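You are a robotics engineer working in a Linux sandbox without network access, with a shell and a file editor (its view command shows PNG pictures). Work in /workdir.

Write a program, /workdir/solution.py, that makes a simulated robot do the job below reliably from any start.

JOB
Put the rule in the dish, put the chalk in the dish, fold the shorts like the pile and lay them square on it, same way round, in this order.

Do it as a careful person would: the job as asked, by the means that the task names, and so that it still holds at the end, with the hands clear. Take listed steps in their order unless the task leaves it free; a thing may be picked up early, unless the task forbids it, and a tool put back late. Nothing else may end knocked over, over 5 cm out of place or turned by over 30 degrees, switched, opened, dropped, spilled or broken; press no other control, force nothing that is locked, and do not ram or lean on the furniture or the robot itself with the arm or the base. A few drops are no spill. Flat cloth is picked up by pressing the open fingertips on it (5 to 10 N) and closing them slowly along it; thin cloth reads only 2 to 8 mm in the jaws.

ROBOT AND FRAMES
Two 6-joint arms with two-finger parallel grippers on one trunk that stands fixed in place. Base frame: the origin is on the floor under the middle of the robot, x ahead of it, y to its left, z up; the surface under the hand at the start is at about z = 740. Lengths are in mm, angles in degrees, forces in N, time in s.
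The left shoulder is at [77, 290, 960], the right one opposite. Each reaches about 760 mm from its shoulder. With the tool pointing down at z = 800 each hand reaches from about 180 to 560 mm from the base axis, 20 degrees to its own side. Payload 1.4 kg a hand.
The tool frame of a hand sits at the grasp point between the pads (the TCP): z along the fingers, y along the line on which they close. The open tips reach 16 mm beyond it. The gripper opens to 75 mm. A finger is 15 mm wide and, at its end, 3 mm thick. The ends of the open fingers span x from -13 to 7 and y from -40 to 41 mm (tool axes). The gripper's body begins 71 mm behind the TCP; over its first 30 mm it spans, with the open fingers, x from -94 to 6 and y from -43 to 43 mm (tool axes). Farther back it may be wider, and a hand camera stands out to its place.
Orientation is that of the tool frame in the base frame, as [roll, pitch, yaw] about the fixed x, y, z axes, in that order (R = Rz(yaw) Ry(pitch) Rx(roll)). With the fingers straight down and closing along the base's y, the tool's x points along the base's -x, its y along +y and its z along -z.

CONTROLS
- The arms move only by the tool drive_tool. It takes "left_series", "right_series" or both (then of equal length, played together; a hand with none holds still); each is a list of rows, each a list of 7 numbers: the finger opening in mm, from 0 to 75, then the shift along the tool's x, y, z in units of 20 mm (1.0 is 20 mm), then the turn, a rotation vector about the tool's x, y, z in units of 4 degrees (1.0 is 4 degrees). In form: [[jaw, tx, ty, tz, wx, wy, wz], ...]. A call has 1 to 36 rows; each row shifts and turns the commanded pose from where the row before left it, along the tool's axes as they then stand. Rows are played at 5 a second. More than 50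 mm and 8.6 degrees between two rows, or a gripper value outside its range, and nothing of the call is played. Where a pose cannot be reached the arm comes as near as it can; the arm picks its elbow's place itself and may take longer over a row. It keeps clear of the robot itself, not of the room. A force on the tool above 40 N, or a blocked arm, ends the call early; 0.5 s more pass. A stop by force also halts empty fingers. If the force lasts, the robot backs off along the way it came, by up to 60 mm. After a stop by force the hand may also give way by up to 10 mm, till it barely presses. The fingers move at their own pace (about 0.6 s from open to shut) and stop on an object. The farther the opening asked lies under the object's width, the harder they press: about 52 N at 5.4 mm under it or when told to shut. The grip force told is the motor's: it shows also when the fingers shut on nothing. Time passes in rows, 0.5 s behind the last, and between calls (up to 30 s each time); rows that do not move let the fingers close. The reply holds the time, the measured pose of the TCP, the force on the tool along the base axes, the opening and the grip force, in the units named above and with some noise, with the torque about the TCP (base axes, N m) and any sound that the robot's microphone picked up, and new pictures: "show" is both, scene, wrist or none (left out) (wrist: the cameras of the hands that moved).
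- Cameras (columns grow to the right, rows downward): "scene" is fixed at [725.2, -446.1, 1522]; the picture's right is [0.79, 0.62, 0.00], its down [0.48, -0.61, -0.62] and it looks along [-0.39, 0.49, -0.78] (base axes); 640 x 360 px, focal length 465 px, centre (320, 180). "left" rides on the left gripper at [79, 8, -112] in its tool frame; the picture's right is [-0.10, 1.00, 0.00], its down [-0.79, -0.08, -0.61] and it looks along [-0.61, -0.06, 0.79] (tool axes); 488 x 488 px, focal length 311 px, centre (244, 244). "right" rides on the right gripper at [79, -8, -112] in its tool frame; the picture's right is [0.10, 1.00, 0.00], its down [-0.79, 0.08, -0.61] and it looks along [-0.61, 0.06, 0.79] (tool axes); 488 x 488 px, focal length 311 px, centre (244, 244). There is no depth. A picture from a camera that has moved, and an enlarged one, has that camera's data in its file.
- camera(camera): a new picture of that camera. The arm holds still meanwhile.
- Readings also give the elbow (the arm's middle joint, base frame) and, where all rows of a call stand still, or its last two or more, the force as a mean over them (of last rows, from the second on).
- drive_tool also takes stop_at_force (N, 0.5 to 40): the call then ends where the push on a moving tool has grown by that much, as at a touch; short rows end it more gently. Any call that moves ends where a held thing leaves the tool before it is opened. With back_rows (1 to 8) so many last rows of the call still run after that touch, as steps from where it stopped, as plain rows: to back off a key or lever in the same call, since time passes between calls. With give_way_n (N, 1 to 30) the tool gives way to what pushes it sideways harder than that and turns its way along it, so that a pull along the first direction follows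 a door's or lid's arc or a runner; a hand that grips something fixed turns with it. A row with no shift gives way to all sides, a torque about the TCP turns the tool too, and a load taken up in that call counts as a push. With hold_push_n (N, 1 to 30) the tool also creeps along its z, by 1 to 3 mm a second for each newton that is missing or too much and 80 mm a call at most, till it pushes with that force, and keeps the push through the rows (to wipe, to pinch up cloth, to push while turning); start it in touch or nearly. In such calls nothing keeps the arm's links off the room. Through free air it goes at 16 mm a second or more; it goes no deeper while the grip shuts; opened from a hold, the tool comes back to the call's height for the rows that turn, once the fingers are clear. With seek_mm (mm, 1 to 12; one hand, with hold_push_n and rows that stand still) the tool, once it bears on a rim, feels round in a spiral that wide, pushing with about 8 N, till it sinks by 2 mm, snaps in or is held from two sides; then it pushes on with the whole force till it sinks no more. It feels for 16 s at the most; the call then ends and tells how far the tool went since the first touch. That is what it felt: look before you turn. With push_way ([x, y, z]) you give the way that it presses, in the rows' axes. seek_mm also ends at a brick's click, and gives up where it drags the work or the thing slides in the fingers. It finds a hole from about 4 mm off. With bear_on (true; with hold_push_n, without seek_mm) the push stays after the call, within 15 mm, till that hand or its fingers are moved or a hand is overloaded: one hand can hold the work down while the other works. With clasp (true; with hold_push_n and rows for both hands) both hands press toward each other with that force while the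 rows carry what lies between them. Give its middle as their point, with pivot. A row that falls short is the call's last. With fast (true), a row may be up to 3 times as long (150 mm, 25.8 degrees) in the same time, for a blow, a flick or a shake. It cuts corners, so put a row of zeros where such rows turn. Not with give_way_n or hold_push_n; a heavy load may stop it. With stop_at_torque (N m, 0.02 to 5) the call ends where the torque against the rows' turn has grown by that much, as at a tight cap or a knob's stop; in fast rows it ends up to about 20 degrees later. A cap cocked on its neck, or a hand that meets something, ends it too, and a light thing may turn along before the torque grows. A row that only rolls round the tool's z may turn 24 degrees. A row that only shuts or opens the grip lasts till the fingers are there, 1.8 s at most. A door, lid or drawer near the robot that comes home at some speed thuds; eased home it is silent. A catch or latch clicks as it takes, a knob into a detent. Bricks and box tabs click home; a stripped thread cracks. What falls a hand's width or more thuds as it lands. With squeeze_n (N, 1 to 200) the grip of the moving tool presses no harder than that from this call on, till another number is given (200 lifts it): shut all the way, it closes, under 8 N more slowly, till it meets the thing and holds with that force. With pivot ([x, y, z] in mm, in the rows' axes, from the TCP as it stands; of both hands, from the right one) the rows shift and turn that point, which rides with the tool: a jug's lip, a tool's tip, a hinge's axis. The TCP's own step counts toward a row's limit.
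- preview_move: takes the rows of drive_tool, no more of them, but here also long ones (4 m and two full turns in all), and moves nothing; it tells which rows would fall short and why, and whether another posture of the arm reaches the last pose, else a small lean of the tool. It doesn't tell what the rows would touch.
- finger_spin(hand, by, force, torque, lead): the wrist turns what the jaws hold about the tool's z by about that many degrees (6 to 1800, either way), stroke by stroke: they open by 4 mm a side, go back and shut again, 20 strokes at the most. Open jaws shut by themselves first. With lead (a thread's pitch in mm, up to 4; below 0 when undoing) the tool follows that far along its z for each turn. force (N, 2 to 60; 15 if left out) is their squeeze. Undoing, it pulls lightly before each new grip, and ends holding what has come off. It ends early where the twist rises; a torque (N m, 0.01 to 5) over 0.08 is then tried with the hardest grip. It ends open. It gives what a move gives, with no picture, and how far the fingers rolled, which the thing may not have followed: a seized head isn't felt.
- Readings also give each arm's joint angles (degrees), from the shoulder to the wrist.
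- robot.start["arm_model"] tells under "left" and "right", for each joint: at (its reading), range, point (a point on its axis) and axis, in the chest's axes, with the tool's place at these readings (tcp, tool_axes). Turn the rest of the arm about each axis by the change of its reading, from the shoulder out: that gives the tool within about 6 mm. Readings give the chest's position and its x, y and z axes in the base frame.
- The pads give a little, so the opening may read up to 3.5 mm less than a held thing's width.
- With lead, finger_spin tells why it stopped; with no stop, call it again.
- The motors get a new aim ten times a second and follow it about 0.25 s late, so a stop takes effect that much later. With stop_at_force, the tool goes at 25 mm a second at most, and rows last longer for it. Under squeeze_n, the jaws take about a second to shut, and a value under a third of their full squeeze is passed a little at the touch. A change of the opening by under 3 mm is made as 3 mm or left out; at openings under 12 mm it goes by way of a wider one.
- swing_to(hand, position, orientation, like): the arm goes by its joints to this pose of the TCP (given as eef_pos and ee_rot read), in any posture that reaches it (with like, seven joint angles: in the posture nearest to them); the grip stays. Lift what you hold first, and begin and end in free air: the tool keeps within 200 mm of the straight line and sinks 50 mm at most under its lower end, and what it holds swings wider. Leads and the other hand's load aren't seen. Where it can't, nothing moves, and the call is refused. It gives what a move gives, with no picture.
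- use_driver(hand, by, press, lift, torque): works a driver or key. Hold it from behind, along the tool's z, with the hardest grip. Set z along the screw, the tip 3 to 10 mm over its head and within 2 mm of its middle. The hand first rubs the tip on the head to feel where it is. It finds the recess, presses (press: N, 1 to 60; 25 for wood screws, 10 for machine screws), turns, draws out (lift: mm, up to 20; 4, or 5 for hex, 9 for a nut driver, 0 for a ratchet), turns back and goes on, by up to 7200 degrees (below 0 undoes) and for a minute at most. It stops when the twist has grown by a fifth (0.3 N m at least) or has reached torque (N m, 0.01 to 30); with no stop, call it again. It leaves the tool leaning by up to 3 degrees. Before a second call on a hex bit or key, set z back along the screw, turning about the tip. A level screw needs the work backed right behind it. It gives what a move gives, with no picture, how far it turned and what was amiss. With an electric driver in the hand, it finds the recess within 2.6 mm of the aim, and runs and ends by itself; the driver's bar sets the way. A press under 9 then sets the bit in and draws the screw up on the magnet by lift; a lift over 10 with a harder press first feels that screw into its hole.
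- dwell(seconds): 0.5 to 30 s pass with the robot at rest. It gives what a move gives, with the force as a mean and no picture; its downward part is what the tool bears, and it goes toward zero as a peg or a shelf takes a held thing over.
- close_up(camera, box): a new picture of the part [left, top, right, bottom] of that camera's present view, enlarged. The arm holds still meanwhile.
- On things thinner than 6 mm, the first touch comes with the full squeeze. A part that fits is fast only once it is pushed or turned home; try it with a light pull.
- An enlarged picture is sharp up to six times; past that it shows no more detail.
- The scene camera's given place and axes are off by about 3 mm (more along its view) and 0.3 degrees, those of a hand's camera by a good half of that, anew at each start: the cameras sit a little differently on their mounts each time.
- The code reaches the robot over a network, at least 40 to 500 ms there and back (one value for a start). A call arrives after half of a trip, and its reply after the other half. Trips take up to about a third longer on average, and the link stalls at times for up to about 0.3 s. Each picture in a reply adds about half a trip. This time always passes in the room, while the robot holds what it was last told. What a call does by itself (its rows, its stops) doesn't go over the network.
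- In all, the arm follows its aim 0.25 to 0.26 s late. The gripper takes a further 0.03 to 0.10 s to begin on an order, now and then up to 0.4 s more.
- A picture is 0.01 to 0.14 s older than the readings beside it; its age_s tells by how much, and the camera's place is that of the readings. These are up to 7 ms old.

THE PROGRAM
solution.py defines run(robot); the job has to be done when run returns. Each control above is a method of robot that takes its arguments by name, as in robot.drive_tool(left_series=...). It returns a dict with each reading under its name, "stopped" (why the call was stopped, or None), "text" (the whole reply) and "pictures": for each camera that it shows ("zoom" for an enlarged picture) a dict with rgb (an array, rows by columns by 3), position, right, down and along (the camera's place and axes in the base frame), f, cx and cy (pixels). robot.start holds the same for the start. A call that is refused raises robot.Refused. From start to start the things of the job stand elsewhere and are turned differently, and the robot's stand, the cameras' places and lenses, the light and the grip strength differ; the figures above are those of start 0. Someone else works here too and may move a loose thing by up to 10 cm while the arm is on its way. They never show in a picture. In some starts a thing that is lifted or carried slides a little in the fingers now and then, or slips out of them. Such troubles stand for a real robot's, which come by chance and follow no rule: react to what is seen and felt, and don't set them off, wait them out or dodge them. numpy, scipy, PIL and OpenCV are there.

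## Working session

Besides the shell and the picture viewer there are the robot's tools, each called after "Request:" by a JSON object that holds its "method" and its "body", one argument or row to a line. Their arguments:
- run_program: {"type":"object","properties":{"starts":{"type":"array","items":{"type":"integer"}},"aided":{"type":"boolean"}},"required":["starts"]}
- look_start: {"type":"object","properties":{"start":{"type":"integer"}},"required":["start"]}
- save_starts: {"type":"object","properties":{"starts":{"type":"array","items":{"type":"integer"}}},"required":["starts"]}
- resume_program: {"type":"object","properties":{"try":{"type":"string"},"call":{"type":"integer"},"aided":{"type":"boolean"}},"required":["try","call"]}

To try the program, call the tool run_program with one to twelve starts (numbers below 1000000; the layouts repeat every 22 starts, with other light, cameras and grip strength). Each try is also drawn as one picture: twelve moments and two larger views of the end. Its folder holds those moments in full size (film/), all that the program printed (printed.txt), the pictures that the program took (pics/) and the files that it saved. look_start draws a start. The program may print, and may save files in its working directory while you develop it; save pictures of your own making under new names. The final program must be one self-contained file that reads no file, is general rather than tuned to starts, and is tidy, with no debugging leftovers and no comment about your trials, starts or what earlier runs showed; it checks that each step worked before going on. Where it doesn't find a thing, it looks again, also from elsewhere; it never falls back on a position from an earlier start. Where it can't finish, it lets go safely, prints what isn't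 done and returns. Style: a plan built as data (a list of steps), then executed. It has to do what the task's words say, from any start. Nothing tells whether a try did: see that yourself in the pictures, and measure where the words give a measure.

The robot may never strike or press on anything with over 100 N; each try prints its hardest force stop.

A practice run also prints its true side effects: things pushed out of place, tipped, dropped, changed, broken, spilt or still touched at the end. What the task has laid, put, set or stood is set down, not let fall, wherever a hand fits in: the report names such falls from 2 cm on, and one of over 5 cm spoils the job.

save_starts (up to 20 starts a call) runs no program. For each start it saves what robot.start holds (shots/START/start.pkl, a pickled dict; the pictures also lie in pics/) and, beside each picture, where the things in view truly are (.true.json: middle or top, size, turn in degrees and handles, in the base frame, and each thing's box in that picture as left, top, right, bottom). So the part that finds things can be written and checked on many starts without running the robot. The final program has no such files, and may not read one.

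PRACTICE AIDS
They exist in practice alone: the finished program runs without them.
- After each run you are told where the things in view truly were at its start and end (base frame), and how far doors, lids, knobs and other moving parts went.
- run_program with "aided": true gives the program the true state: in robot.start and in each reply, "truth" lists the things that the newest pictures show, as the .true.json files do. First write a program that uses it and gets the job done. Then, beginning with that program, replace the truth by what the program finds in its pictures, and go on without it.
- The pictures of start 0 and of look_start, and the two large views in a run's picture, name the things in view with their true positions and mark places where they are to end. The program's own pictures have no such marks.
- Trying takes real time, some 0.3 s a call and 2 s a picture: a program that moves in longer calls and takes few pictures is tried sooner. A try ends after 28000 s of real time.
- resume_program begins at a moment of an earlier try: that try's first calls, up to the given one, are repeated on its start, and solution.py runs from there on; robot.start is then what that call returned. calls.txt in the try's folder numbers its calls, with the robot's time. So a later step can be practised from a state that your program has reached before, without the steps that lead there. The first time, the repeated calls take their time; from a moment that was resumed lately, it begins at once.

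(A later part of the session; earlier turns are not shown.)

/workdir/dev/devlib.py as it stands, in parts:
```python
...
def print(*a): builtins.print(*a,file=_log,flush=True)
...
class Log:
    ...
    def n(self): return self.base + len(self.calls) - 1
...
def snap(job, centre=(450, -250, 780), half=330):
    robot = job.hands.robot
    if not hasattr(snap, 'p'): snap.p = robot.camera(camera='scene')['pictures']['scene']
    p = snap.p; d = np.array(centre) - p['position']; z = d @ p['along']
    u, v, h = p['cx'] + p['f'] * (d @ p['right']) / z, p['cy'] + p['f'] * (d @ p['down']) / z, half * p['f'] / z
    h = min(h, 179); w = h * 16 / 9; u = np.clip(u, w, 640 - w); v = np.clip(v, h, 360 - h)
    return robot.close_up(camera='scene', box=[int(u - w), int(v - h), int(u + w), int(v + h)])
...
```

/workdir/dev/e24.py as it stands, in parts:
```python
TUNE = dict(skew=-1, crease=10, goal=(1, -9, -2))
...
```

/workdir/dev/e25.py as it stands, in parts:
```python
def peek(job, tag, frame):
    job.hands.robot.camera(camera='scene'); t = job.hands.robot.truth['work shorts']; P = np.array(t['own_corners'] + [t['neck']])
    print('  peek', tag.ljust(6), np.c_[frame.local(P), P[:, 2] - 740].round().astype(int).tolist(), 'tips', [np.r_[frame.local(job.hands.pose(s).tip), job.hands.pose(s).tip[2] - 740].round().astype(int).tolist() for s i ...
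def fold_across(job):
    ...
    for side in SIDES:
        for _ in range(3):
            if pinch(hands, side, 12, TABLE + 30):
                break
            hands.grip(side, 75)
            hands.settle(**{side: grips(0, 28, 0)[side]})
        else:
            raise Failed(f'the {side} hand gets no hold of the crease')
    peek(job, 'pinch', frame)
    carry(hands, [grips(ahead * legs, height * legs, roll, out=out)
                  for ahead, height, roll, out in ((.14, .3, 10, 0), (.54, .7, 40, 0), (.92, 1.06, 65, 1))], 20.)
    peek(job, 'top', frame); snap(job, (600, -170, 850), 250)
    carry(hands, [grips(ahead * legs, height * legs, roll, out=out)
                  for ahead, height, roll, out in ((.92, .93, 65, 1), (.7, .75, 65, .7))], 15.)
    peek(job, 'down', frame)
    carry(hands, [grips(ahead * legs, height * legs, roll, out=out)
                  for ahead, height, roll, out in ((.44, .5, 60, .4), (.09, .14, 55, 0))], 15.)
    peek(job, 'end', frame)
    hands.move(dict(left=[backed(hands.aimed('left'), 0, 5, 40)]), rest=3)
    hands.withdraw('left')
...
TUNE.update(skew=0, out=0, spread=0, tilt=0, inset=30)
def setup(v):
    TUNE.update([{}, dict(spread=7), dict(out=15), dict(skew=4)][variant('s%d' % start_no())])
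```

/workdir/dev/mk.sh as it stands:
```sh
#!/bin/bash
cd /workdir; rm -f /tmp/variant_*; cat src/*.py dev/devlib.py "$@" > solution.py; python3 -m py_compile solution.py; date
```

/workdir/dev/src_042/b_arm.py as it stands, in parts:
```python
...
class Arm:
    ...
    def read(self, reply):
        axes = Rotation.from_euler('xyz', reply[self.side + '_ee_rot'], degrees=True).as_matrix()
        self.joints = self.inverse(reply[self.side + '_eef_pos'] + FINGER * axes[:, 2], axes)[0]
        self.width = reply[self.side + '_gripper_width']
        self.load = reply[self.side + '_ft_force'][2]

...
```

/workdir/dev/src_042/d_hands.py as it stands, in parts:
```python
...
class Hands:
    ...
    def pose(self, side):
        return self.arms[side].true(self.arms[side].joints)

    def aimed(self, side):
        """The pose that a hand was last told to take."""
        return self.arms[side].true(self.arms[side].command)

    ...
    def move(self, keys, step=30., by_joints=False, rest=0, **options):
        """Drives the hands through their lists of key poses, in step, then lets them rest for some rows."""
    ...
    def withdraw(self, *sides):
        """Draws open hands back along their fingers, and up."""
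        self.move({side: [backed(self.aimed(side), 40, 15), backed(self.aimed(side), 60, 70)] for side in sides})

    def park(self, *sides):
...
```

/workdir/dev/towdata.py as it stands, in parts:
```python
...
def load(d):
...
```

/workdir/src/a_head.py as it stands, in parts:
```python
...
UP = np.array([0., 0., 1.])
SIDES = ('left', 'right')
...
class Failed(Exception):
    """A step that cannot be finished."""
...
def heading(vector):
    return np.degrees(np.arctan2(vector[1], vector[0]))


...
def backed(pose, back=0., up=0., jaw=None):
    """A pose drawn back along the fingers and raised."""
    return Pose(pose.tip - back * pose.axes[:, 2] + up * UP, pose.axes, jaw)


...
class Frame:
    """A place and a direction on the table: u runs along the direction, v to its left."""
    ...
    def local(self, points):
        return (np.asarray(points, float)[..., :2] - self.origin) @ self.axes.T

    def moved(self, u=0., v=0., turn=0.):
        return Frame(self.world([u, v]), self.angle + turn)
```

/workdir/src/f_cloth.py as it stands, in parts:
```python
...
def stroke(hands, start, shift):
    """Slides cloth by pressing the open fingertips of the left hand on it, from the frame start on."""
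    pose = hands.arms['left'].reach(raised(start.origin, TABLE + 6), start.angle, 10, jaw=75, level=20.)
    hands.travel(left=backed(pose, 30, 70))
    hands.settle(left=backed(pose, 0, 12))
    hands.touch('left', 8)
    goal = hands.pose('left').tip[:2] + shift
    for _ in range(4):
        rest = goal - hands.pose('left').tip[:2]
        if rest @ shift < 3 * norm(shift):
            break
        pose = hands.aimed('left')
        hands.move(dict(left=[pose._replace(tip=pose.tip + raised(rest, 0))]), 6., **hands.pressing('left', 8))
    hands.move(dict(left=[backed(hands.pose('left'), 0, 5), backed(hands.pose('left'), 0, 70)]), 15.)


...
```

View /workdir/view/s.png

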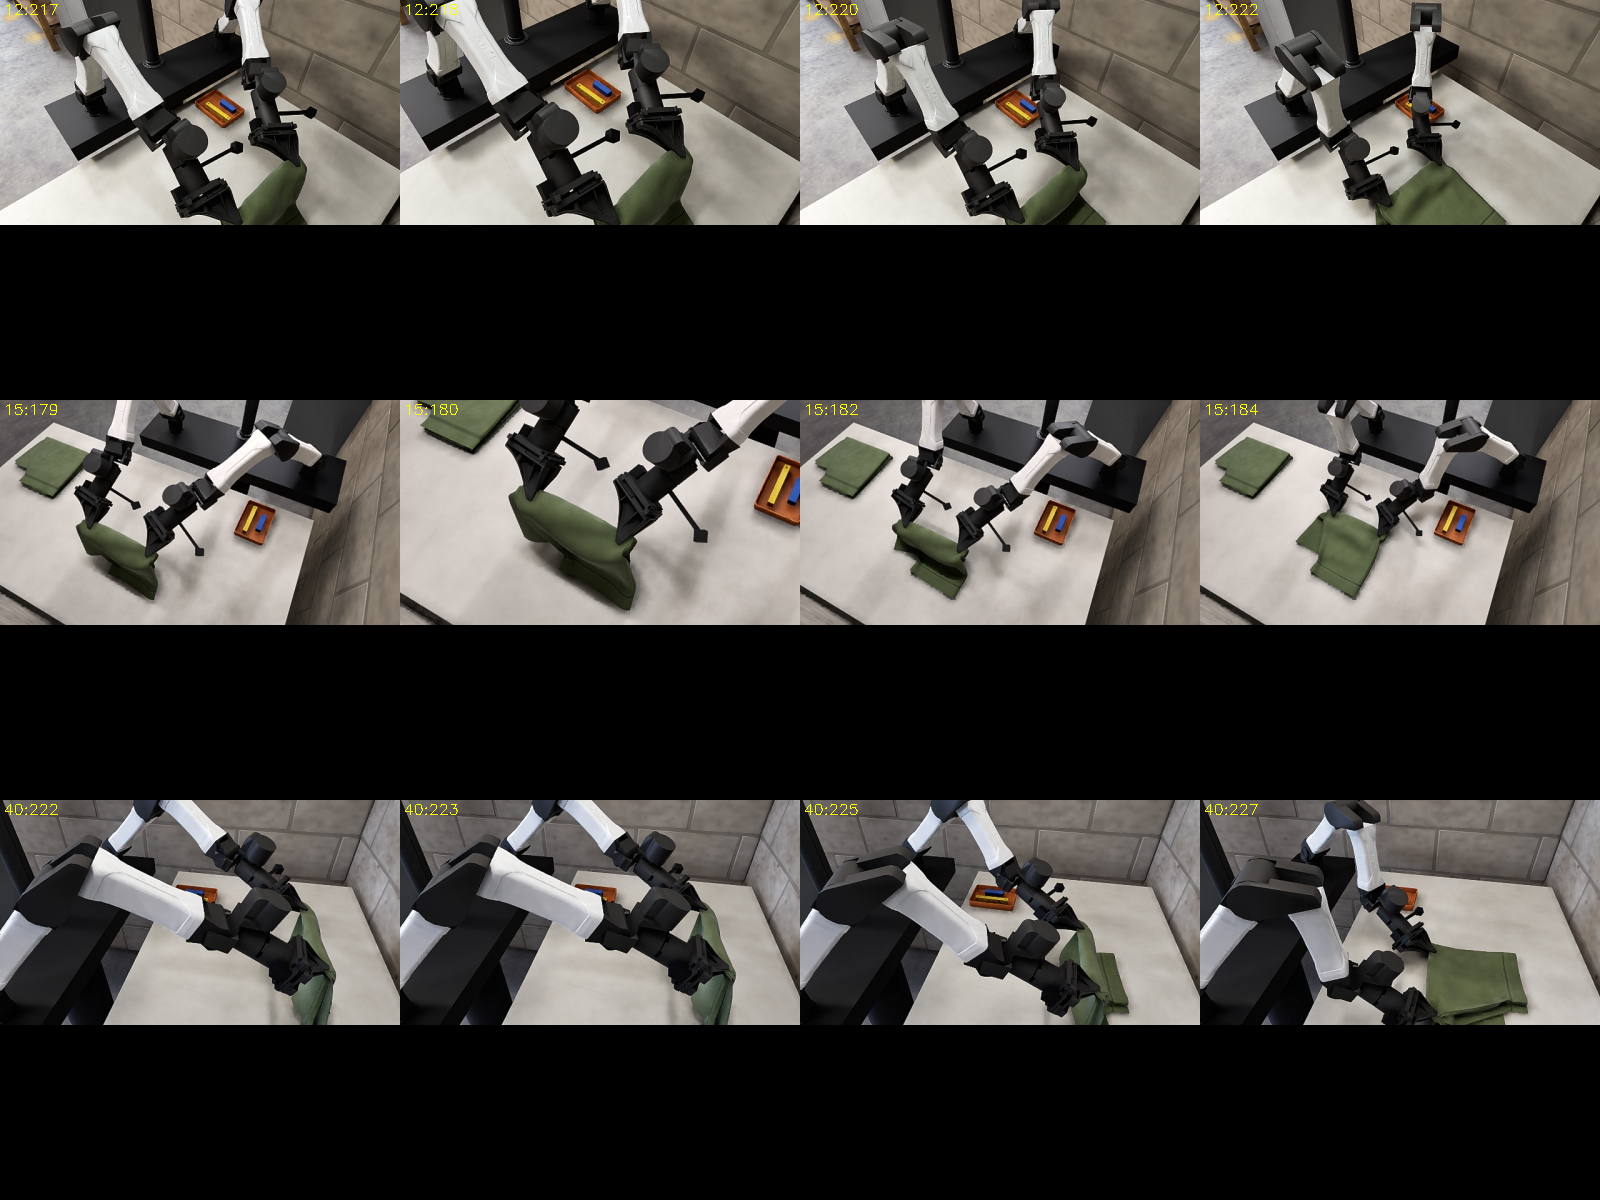

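```bash
cd /workdir && cat dev/off.py; cat > dev/t41.py <<'E'
exec(open('/workdir/dev/off.py').read())
import glob,re
R=[]
for d in sorted(sum([glob.glob('/workdir/runs/%s_start*'%a) for a in sys.argv[1:]],[])):
    txt=open(d+'/my.txt').read(); m=re.search(r'LAID corners (\[\[.*?\]\]) own (\[\[.*?\]\]) z (\[.*?\]) top (\S+)',txt)
    s2=re.search(r'S2 result F\((.*?)\) corners (\[\[.*?\]\]) own (\[\[.*?\]\])',txt)
    h=re.findall(r'track \d+ \S+ \S+ \S+ -> F\((.*?)\) .* truth (\[\[.*?\]\])\n(?:locate_halved|make_way)',txt)
    if not (m and s2 and h): continue
    h=h[-1]; f=np.array(h[0].split(),float); f=Frame(f[:2],f[2]); H=np.array(eval(h[1])); O2=np.array(eval(s2[3])); P=np.r_[eval(m[1]),eval(m[2])]
    a=int(re.search(r'checkpoint make_way call (\d+)',txt)[1]); L=pickle.load(open(d+'/log.pkl','rb'))
    k=[i for i in range(a,a+30) if L[i][1].get('squeeze_n')]; first=next(i for i in range(a,a+30) if 'hold_push_n' in L[i][1])
    b,e=(np.array([f.local(L[i][2]['true_tips'][s][0]) for s in SIDES]) for i in (first-1,k[-1])); D=e-b
    rot=(e[0,0]-e[1,0])/(e[0,1]-e[1,1]); rot0=(b[0,0]-b[1,0])/(b[0,1]-b[1,1])
    loss=O2[1,1]-(H[1,1]-H[4,1]); lossL=O2[0,1]-(H[0,1]-H[4,1])
    R.append([*D[0],*D[1],(rot-rot0)*260,rot0*260,H[1,1]-H[4,1],loss,lossL,np.ptp(P[:,1])]); print(d[-12:].ljust(13),np.round(R[-1]).astype(int))
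R=np.array(R); print(R.mean(0),R.std(0))
for name,y in (('loss',R[:,7]),('lossL',R[:,8]),('width',R[:,9])):
    X=np.c_[np.ones(len(R)),R[:,1],R[:,4],R[:,5],R[:,6]+308]; c=np.linalg.lstsq(X,y,rcond=None)[0]; r=y-X@c; print(name,c.round(2).tolist(),'se',(np.sqrt(np.diag(np.linalg.inv(X.T@X)))*r.std()).round(2).tolist(),'sd',y.std().round(1),r.std().round(1))
E
python3 dev/t41.py 041 042 043
```

```text
import pickle,glob,sys,time,os
exec(''.join(open(f).read() for f in sorted(glob.glob('/workdir/src/*.py'))))
np.set_printoptions(precision=1,suppress=True,linewidth=200)
OUT=gaussian_filter1d(np.load('/workdir/dev/outline.npy').astype(float),1.5,axis=0,mode='wrap')
_t=np.roll(OUT,-3,0)-np.roll(OUT,3,0); _t/=norm(_t)[:,None]; ON=np.c_[_t[:,1],-_t[:,0]]; ON*=np.sign((ON*(OUT-OUT.mean(0))).sum())
def spheres(arm,q):
    tip,R=arm.forward(q); P=[]
    m=START['arm_model'][arm.side]; pts=np.array(m['point'])[[0,1,3,4,5,6]]+[0,0,960]
    for i in (1,2,3):
        T,t,_=chain(arm.screws[:i+1],(q-arm.home_joints)[:i+1]); P.append(T@pts[i]+t)
    w=tip+R@arm.wrist; p=tip-16*R[:,2]
    seg=lambda a,b,n:a+(b-a)*np.linspace(0,1,n)[:,None]
    T=lambda x:p+np.array(x,float)@R.T
    parts=[(seg(P[0],P[1],7),60),(seg(P[1],P[2],7),55),(seg(P[2],w,3),70),(T([[-44,0,-130]]),55),(T([[-66,0,-90],[-22,0,-90]]),48),(T([[82,0,-120]]),35),(T([[35,0,-125]]),20),(T([[0,0,0],[-10,0,-40]]),22)]
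    return np.vstack([a for a,_ in parts]),np.concatenate([[r]*len(a) for a,r in parts])
def gap(arms,ql,qr):
    (a,ra),(b,rb)=spheres(arms['left'],ql),spheres(arms['right'],qr)
    return (norm(a[:,None]-b[None])-ra[:,None]-rb[None]).min()
START=pickle.load(open('/workdir/shots/0/start.pkl','rb'))
def camera_of(side,tip,R):
    s=1 if side=='left' else -1
    pos=tip+R@np.array([79,8*s,-128.]); ax=R@np.array([[-.1*s,1,0],[-.79,-.08*s,-.61],[-.61,-.06*s,.79]]).T
    return pos,ax
def visible(side,tip,R,P):
    pos,ax=camera_of(side,tip,R); c=(P-pos)@ax; uv=244+311*c[:,:2]/np.maximum(c[:,2:],1)
    ok=(c[:,2]>10)&(uv[:,0]>8)&(uv[:,0]<480)&(uv[:,1]>8)&((uv[:,1]<195)|((abs(uv[:,0]-244)<60)&(uv[:,1]<335))|((abs(uv[:,0]-244)>100)&(uv[:,1]<195+(abs(uv[:,0]-244)-100)*1.1)))
    return ok,pos
/042_start11  [  10  -18    4    0    8   -1 -309   12   13  301]
/042_start12  [  11  -18    3    2   12    1 -311    8   18  313]
/042_start14  [   8  -19    5    0    4    0 -316    8   -2  302]
/042_start16  [  10  -18    2    1   11   -1 -313    3    1  306]
/042_start17  [  19  -19    6    3   16   -2 -289    4    8  294]
/042_start18  [  15  -11   11    3    5   -2 -306    8    8  306]
/042_start19  [   6  -16    5    1    2   -1 -301   10    8  292]
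s/042_start4  [   8  -18    2    1    9    1 -310   18   11  301]
/042_start40  [  12  -12    6    3    8    2 -300   26   24  269]
/042_start62  [   4  -12    5    3   -1   -1 -314   20   15  294]
s/042_start7  [  12  -20    6    0    9   -1 -293   12    4  294]
s/042_start9  [  11  -17    9    1    3   -2 -293   24   15  298]
s/043_start0  [   7  -16    6    2    1   -6 -308   14   -1  296]
/043_start12  [  16  -19    3    1   17   -9 -293   19   20  279]
/043_start15  [   5  -18    7    2   -3   -3 -314   21   27  302]
/043_start17  [  13  -17    2    3   14   -5 -313    5   12  320]
/043_start19  [  13  -15    5    0   10   -7 -293    2    0  292]
s/043_start2  [  12  -17    5    0    9   -6 -299    0   -6  300]
/043_start20  [  10  -18    6    4    6   -3 -311    4   -8  324]
/043_start21  [  13  -20    2    0   15   -5 -312   -5   -9  331]
/043_start40  [   9  -16    6    1    4   -4 -317   27   12  298]
s/043_start5  [  13  -17    1    0   16   -4 -315    2   -9  315]
s/043_start7  [  12  -20    4    1   11   -5 -314    9   10  308]
s/043_start9  [  15  -14    9    1    8   -3 -312    9   11  299]
[  11.1  -16.8    4.9    1.4    8.    -2.8 -306.5   10.8    7.6  301.4] [ 3.4  2.5  2.4  1.   5.3  2.7  8.7  8.5  9.9 13.1]
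loss [22.47, 0.28, -0.76, 0.41, 0.16] se [9.88, 0.62, 0.31, 0.57, 0.17] sd 8.5 7.1
lossL [20.82, 0.52, -0.28, 0.85, 0.18] se [12.88, 0.81, 0.41, 0.74, 0.22] sd 9.9 9.2
width [274.99, -1.34, 0.53, -0.39, -0.92] se [13.17, 0.83, 0.42, 0.76, 0.23] sd 13.1 9.4
```

```bash
cd /workdir && python3 - <<'E'
s=open('/workdir/dev/e25.py').read()
s=s.replace("    peek(job, 'pinch', frame)\n","""    peek(job, 'pinch', frame); frame0 = frame
    left, right = (frame.local(hands.pose(side).tip) for side in SIDES)
    middle = np.mean(list(places.values()), 0)
    turn = heading(left - right) - heading(np.subtract(*places.values()))
    frame = frame.moved(*(middle + ((left + right) / 2 - middle) * TUNE['follow'][:2]), turn * TUNE['follow'][2]).moved(*-middle); print('turn', turn)
""")
for t in ('top','down','end','pulled'): s=s.replace("'%s', frame)"%t,"'%s', frame0)"%t)
s=s.replace("; snap(job, (600, -170, 850), 250)","")
s=s[:s.index("def setup")]+"TUNE.update(follow=(0, 0, 0))\ndef setup(v):\n    TUNE.update(VARIANTS[v])\n"
open('/workdir/dev/e25.py','w').write(s)
E
echo "VARIANTS = [dict(follow=(0,1,1)), dict(follow=(0,1,0)), dict(skew=4), dict(out=15)]" > dev/v.py; dev/mk.sh dev/e24.py dev/e25.py dev/v.py
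```

```text
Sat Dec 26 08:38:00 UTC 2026
```

Request:
{"method": "resume_program", "body": {
  "try": "runs/044_start12",
  "call": 201,
  "aided": true
}}

```text
start 12: the program ran to its end; ended at 353 s after 27 calls; force stops 0; side effects: crew shorts is still touched; picture: runs/045_start12/film.png
truly, at the start (base frame, mm): rule middle [494.0, 162.0, 751.0], turned -37.0 degrees; crew dish top [257.0, 96.0, 744.0], turned -90.0 degrees; chalk middle [501.0, 13.0, 751.0], turned 19.0 degrees; work shorts middle [418.0, -310.0, 743.0], its own corners (two of the hem, then the upper outer ends) [[209.0, 27.0, 746.0], [153.0, -605.0, 746.0], [641.0, -529.0, 747.0], [675.0, -137.0, 751.0]], the middle of its top edge [659.0, -331.0, 742.0], 100% lying open; dish middle [257.0, 96.0, 754.0], turned -90.0 degrees
truly, at the end (base frame, mm): rule middle [272.0, 74.0, 755.0], turned 2.0 degrees; chalk middle [275.0, 126.0, 755.0], turned 1.0 degrees; work shorts middle [563.0, -180.0, 752.0], its own corners (two of the hem, then the upper outer ends) [[605.0, -335.0, 741.0], [659.0, -332.0, 744.0], [710.0, -238.0, 743.0], [711.0, -249.0, 767.0]], the middle of its top edge [719.0, -55.0, 755.0], 31% lying open; dish middle [257.0, 96.0, 754.0], turned -90.0 degrees
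```

Request:
{"method": "resume_program", "body": {
  "try": "runs/044_start12",
  "call": 201,
  "aided": true
}}

```text
start 12: the program ran to its end; ended at 353 s after 27 calls; force stops 0; side effects: crew shorts is still touched; picture: runs/046_start12/film.png
truly, at the start (base frame, mm): rule middle [494.0, 162.0, 751.0], turned -37.0 degrees; crew dish top [257.0, 96.0, 744.0], turned -90.0 degrees; chalk middle [501.0, 13.0, 751.0], turned 19.0 degrees; work shorts middle [418.0, -310.0, 743.0], its own corners (two of the hem, then the upper outer ends) [[209.0, 27.0, 746.0], [153.0, -605.0, 746.0], [641.0, -529.0, 747.0], [675.0, -137.0, 751.0]], the middle of its top edge [659.0, -331.0, 742.0], 100% lying open; dish middle [257.0, 96.0, 754.0], turned -90.0 degrees
truly, at the end (base frame, mm): rule middle [272.0, 74.0, 755.0], turned 2.0 degrees; crew dish top [257.0, 96.0, 744.0], turned -90.0 degrees; chalk middle [275.0, 126.0, 755.0], turned 1.0 degrees; work shorts middle [564.0, -178.0, 753.0], its own corners (two of the hem, then the upper outer ends) [[608.0, -330.0, 741.0], [664.0, -325.0, 743.0], [713.0, -231.0, 743.0], [715.0, -243.0, 768.0]], the middle of its top edge [716.0, -49.0, 756.0], 31% lying open; dish middle [257.0, 96.0, 754.0], turned -90.0 degrees
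```

Request:
{"method": "resume_program", "body": {
  "try": "runs/044_start12",
  "call": 201,
  "aided": true
}}

```text
start 12: the program ran to its end; ended at 353 s after 27 calls; force stops 0; side effects: crew shorts is still touched; picture: runs/047_start12/film.png
truly, at the start (base frame, mm): rule middle [494.0, 162.0, 751.0], turned -37.0 degrees; crew dish top [257.0, 96.0, 744.0], turned -90.0 degrees; chalk middle [501.0, 13.0, 751.0], turned 19.0 degrees; work shorts middle [418.0, -310.0, 743.0], its own corners (two of the hem, then the upper outer ends) [[209.0, 27.0, 746.0], [153.0, -605.0, 746.0], [641.0, -529.0, 747.0], [675.0, -137.0, 751.0]], the middle of its top edge [659.0, -331.0, 742.0], 100% lying open; dish middle [257.0, 96.0, 754.0], turned -90.0 degrees
truly, at the end (base frame, mm): rule middle [272.0, 74.0, 755.0], turned 2.0 degrees; crew dish top [257.0, 96.0, 744.0], turned -90.0 degrees; chalk middle [275.0, 126.0, 755.0], turned 1.0 degrees; work shorts middle [561.0, -176.0, 754.0], its own corners (two of the hem, then the upper outer ends) [[614.0, -341.0, 741.0], [643.0, -345.0, 746.0], [705.0, -229.0, 743.0], [711.0, -232.0, 769.0]], the middle of its top edge [715.0, -41.0, 756.0], 31% lying open; dish middle [257.0, 96.0, 754.0], turned -90.0 degrees
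```

Request:
{"method": "resume_program", "body": {
  "try": "runs/044_start12",
  "call": 201,
  "aided": true
}}

```text
start 12: the program ran to its end; ended at 353 s after 27 calls; force stops 0; side effects: crew shorts is still touched; picture: runs/048_start12/film.png
truly, at the start (base frame, mm): rule middle [494.0, 162.0, 751.0], turned -37.0 degrees; crew dish top [257.0, 96.0, 744.0], turned -90.0 degrees; chalk middle [501.0, 13.0, 751.0], turned 19.0 degrees; work shorts middle [418.0, -310.0, 743.0], its own corners (two of the hem, then the upper outer ends) [[209.0, 27.0, 746.0], [153.0, -605.0, 746.0], [641.0, -529.0, 747.0], [675.0, -137.0, 751.0]], the middle of its top edge [659.0, -331.0, 742.0], 100% lying open; dish middle [257.0, 96.0, 754.0], turned -90.0 degrees
truly, at the end (base frame, mm): rule middle [272.0, 74.0, 755.0], turned 2.0 degrees; crew dish top [257.0, 96.0, 744.0], turned -90.0 degrees; chalk middle [275.0, 126.0, 755.0], turned 1.0 degrees; work shorts middle [567.0, -172.0, 751.0], its own corners (two of the hem, then the upper outer ends) [[611.0, -337.0, 741.0], [661.0, -329.0, 743.0], [715.0, -223.0, 743.0], [715.0, -233.0, 770.0]], the middle of its top edge [719.0, -41.0, 759.0], 31% lying open; dish middle [257.0, 96.0, 754.0], turned -90.0 degrees
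```

```bash
cd /workdir; for d in runs/04[5-8]_start*; do echo == $d; grep "TUNE\|turn\|peek\|S1 res\|S2 res\|! call\|Error\|Failed" $d/my.txt | cut -c1-220; done
```

```text
== runs/045_start12
TUNE {'skew': 0, 'crease': 10, 'goal': (1, -9, -2), 'out': 0, 'spread': 0, 'tilt': 0, 'inset': 30, 'follow': (0, 1, 1)}
  peek before [[-169, -319, 16], [-186, -310, 2], [294, -196, 4], [293, -193, 30], [295, -3, 12]] tips [[23, -39, 30], [26, -256, 31]]
  peek pinch  [[-125, -314, 21], [-149, -305, 2], [275, -216, 3], [274, -216, 28], [283, -25, 15]] tips [[39, -58, 0], [32, -253, -3]]
turn -2.119606509360068
  peek top    [[197, -318, 45], [247, -318, 23], [280, -220, 2], [304, -231, 12], [287, -37, 7]] tips [[215, -57, 198], [212, -267, 204]]
  peek down   [[165, -327, 1], [232, -317, 2], [280, -219, 1], [294, -232, 17], [283, -36, 14]] tips [[172, -57, 130], [169, -265, 140]]
  peek end    [[168, -321, 1], [224, -316, 3], [278, -219, 2], [285, -230, 26], [285, -36, 13]] tips [[48, -55, 12], [41, -261, 18]]
  peek pulled [[163, -331, 1], [217, -328, 4], [267, -234, 3], [268, -245, 27], [276, -51, 15]] tips [[5, -23, 114], [21, -282, 19]]
S2 result F(719.0 -55.0 -2.8) corners [[-262, -267], [-46, -280], [0, 4], [-264, -3]] own [[-100, -285], [-46, -280], [0, -183], [2, -194]] top 787.0
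== runs/046_start12
TUNE {'skew': 0, 'crease': 10, 'goal': (1, -9, -2), 'out': 0, 'spread': 0, 'tilt': 0, 'inset': 30, 'follow': (0, 1, 0)}
  peek before [[-169, -319, 16], [-186, -310, 2], [294, -196, 4], [293, -193, 30], [295, -3, 12]] tips [[23, -39, 30], [26, -256, 31]]
  peek pinch  [[-125, -316, 21], [-149, -306, 2], [275, -216, 3], [274, -216, 28], [282, -25, 15]] tips [[38, -58, 0], [32, -253, -3]]
turn -1.8542546502897892
  peek top    [[192, -315, 50], [239, -312, 22], [277, -217, 2], [302, -226, 12], [287, -31, 8]] tips [[212, -50, 200], [218, -260, 206]]
  peek down   [[166, -322, 1], [232, -309, 2], [277, -216, 2], [292, -226, 19], [283, -31, 14]] tips [[168, -51, 129], [172, -260, 138]]
  peek end    [[165, -316, 1], [221, -312, 3], [276, -216, 2], [288, -224, 25], [284, -30, 13]] tips [[46, -55, 16], [47, -261, 20]]
  peek pulled [[166, -326, 1], [222, -321, 3], [270, -227, 3], [272, -239, 28], [273, -45, 16]] tips [[1, -23, 114], [26, -281, 18]]
S2 result F(716.0 -49.0 -0.9) corners [[-263, -265], [-47, -277], [0, 4], [-263, -2]] own [[-103, -283], [-47, -277], [0, -182], [2, -194]] top 785.0
== runs/047_start12
TUNE {'skew': 4, 'crease': 10, 'goal': (1, -9, -2), 'out': 0, 'spread': 0, 'tilt': 0, 'inset': 30, 'follow': (0, 0, 0)}
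  peek before [[-169, -319, 16], [-186, -310, 2], [294, -196, 4], [293, -193, 30], [295, -3, 12]] tips [[27, -39, 30], [22, -255, 31]]
  peek pinch  [[-126, -319, 20], [-143, -311, 2], [272, -218, 3], [272, -218, 28], [283, -27, 14]] tips [[45, -57, -1], [28, -253, -3]]
turn -2.8499235632538387
  peek top    [[194, -311, 51], [245, -322, 42], [260, -212, 2], [286, -218, 13], [310, -30, 5]] tips [[217, -42, 200], [214, -252, 207]]
  peek down   [[162, -318, 1], [230, -316, 2], [264, -212, 2], [278, -219, 21], [301, -27, 12]] tips [[173, -43, 131], [169, -251, 141]]
  peek end    [[183, -319, 1], [211, -321, 5], [267, -213, 2], [280, -216, 26], [291, -24, 15]] tips [[50, -45, 12], [42, -251, 19]]
  peek pulled [[172, -337, 1], [200, -341, 6], [262, -225, 3], [268, -228, 29], [272, -37, 16]] tips [[5, -15, 114], [22, -274, 19]]
S2 result F(715.0 -41.0 -3.0) corners [[-56, -307], [0, 0], [-252, -9], [-246, -282]] own [[-85, -305], [-56, -307], [0, -188], [6, -191]] top 788.0
== runs/048_start12
TUNE {'skew': 0, 'crease': 10, 'goal': (1, -9, -2), 'out': 15, 'spread': 0, 'tilt': 0, 'inset': 30, 'follow': (0, 0, 0)}
  peek before [[-169, -319, 16], [-186, -310, 2], [294, -196, 4], [293, -193, 30], [295, -3, 12]] tips [[23, -39, 30], [27, -255, 31]]
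  peek pinch  [[-126, -316, 20], [-150, -303, 2], [275, -215, 3], [275, -215, 28], [282, -24, 14]] tips [[41, -58, 0], [32, -253, -3]]
turn -2.6823966518656306
  peek top    [[191, -319, 48], [240, -321, 22], [273, -217, 2], [301, -226, 13], [291, -32, 6]] tips [[210, -57, 197], [218, -267, 205]]
  peek down   [[172, -328, 1], [235, -314, 2], [274, -216, 2], [290, -226, 19], [287, -31, 13]] tips [[167, -54, 127], [174, -262, 139]]
  peek end    [[164, -325, 1], [214, -319, 3], [274, -214, 2], [284, -217, 29], [288, -25, 15]] tips [[45, -47, 14], [48, -253, 21]]
  peek pulled [[169, -333, 1], [219, -325, 3], [272, -219, 3], [272, -229, 31], [276, -37, 19]] tips [[1, -14, 114], [27, -273, 19]]
S2 result F(719.0 -41.0 -1.3) corners [[-264, -268], [-52, -289], [-1, 4], [-259, -2]] own [[-101, -298], [-52, -289], [0, -182], [0, -192]] top 787.0
```

```bash
cd /workdir && cat dev/tl.py; python3 dev/tl.py runs/044_start40 186 200; python3 dev/tl.py runs/043_start40 184 198; grep -n "stroke" runs/04[2-4]_start40/my.txt
```

```text
exec(open('/workdir/dev/off.py').read())
d=sys.argv[1]; a,b=int(sys.argv[2]),int(sys.argv[3]); sides=sys.argv[4:] or SIDES
L=pickle.load(open(d+'/log.pkl','rb'))
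for i,(n,kw,r) in enumerate(L):
    if a<=i<=b:
        s=f'{i} {n} '
        if 'left_eef_pos' in r:
            s+=f"t{r['clock']} "
            for side in sides:
                if side+'_series' not in kw: continue
                R=Rotation.from_euler('xyz',r[side+'_ee_rot'],degrees=True).as_matrix()
                e=Rotation.from_matrix(R@np.diag([-1.,1,-1])).as_euler('ZXY',degrees=True)
                s+=f"{side[0]} n{len(kw[side+'_series'])} tip{(r[side+'_eef_pos']+16*R[:,2]).round()} ypr{np.round([e[0],-e[2],e[1]])} F{np.round(r[side+'_ft_force'])} w{r[side+'_gripper_width']} "
            s+=' '.join(k for k in kw if 'series' not in k and k!='push_way')+(' STOP' if r['stopped'] else '')
        else: s+=str(kw.get('camera'))
        print(s)
186 camera right
187 drive_tool t374.2 l n1 tip[287. 305. 996.] ypr[ 3. 11.  2.] F[ 1. -0. -0.] w74.5 
188 drive_tool t378.2 l n16 tip[ 525. -113.  839.] ypr[-6. 43. -1.] F[-1.  0.  0.] w74.5 
189 drive_tool t380.3 l n6 tip[ 549. -119.  762.] ypr[-5. 45. -2.] F[-3.  3.  1.] w74.5 
190 drive_tool t381.9 l n4 tip[ 557. -123.  764.] ypr[-5. 46. -2.] F[-7.  7.  1.] w74.5 
191 drive_tool t383.3 l n3 tip[ 557. -123.  756.] ypr[-5. 45. -2.] F[-5.  5.  5.] w74.5 hold_push_n
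192 drive_tool t384.8 l n3 tip[ 559. -124.  753.] ypr[-5. 46. -2.] F[-2.  1.  7.] w74.5 hold_push_n
193 drive_tool t391.4 l n29 tip[610.  21. 748.] ypr[-6. 53. -6.] F[-0. -6. 10.] w74.1 hold_push_n
194 drive_tool t393.4 l n6 tip[590.  45. 747.] ypr[-6. 55. -5.] F[ 4. -2.  9.] w74.5 hold_push_n
195 drive_tool t395.1 l n8 tip[598.  41. 751.] ypr[-7. 57. -5.] F[-4.  0. 10.] w74.5  STOP
196 drive_tool t398.9 l n15 tip[301. 305. 996.] ypr[ 4. 12.  2.] F[ 3. -1.  2.] w74.5 
197 drive_tool t402.4 r n13 tip[ 404. -161.  937.] ypr[139. -15.   4.] F[4. 2. 0.] w75.1 
198 camera right
199 drive_tool t405.4 r n8 tip[615. -56. 944.] ypr[131. -30. -26.] F[-6. -5. -0.] w75.1 
200 camera right
184 camera right
185 drive_tool t369.0 l n1 tip[286. 304. 997.] ypr[ 3. 11.  2.] F[-0. -1.  1.] w74.8 
186 drive_tool t373.1 l n16 tip[ 530. -110.  838.] ypr[-6. 43. -1.] F[-5.  7.  0.] w74.8 
187 drive_tool t375.1 l n6 tip[ 552. -115.  760.] ypr[-4. 44. -2.] F[-8.  7.  2.] w74.8 
188 drive_tool t376.8 l n4 tip[ 560. -122.  764.] ypr[-4. 45. -2.] F[-8.  8.  2.] w74.8 
189 drive_tool t378.2 l n3 tip[ 559. -121.  756.] ypr[-4. 45. -2.] F[-2.  1.  4.] w74.8 hold_push_n
190 drive_tool t379.6 l n3 tip[ 563. -123.  753.] ypr[-4. 46. -2.] F[-1.  2.  8.] w74.8 hold_push_n
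191 drive_tool t386.1 l n28 tip[610.  21. 748.] ypr[-6. 53. -5.] F[ 1. -5. 10.] w74.5 hold_push_n
192 drive_tool t388.1 l n6 tip[592.  42. 748.] ypr[-6. 55. -5.] F[ 3. -4.  8.] w74.5 hold_push_n
193 drive_tool t389.7 l n8 tip[599.  39. 750.] ypr[-6. 57. -5.] F[-5.  2. 10.] w74.8  STOP
194 drive_tool t393.6 l n15 tip[298. 304. 994.] ypr[ 4. 12.  2.] F[ 2. -1.  1.] w74.8 
195 drive_tool t397.1 r n13 tip[ 406. -162.  939.] ypr[139. -15.   4.] F[4. 3. 1.] w75.1 
196 camera right
197 drive_tool t400.1 r n8 tip[614. -57. 945.] ypr[131. -30. -26.] F[-6. -5. -0.] w75.1 
198 camera right
runs/042_start40/my.txt:11:   need stroke F(440.3 -30.3 -5.3) [-74.5   6.9]
runs/042_start40/my.txt:29:   need stroke F(556.7 -101.4 -5.9) [ 14.8 142.1]
runs/043_start40/my.txt:11:   need stroke F(440.4 -30.0 -5.3) [-76.9   7.1]
runs/043_start40/my.txt:29:   need stroke F(556.2 -116.6 -8.4) [ 23.9 162. ]
runs/044_start40/my.txt:11:   need stroke F(440.8 -30.0 -5.4) [-76.9   7.3]
runs/044_start40/my.txt:29:   need stroke F(553.9 -118.0 -8.8) [ 25.5 164.6]
```

```bash
cd /workdir && python3 - <<'E'
p='src/f_cloth.py'; s=open(p).read()
s=s.replace("""    hands.move(dict(left=[backed(hands.pose('left'), 0, 5), backed(hands.pose('left'), 0, 70)]), 15.)
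""","""    hands.move(dict(left=[hands.aimed('left')._replace(tip=hands.pose('left').tip + 10 * UP)]), 15.)
    hands.withdraw('left')
""")
open(p,'w').write(s)
p='src/d_hands.py'; s=open(p).read()
s=s.replace("""        self.move({side: [backed(self.aimed(side), 40, 15), backed(self.aimed(side), 60, 70)] for side in sides})
""","""        for _ in range(2):
            if not self.move({side: [backed(self.aimed(side), 40, 15), backed(self.aimed(side), 60, 70)]
                              for side in sides}):
                return
        raise Failed('a hand does not come clear')
""")
open(p,'w').write(s)
E
echo "TUNE.update(skew=3, crease=8)" > dev/v.py; dev/mk.sh dev/e24.py dev/v.py
```

```text
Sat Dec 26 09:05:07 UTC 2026
```

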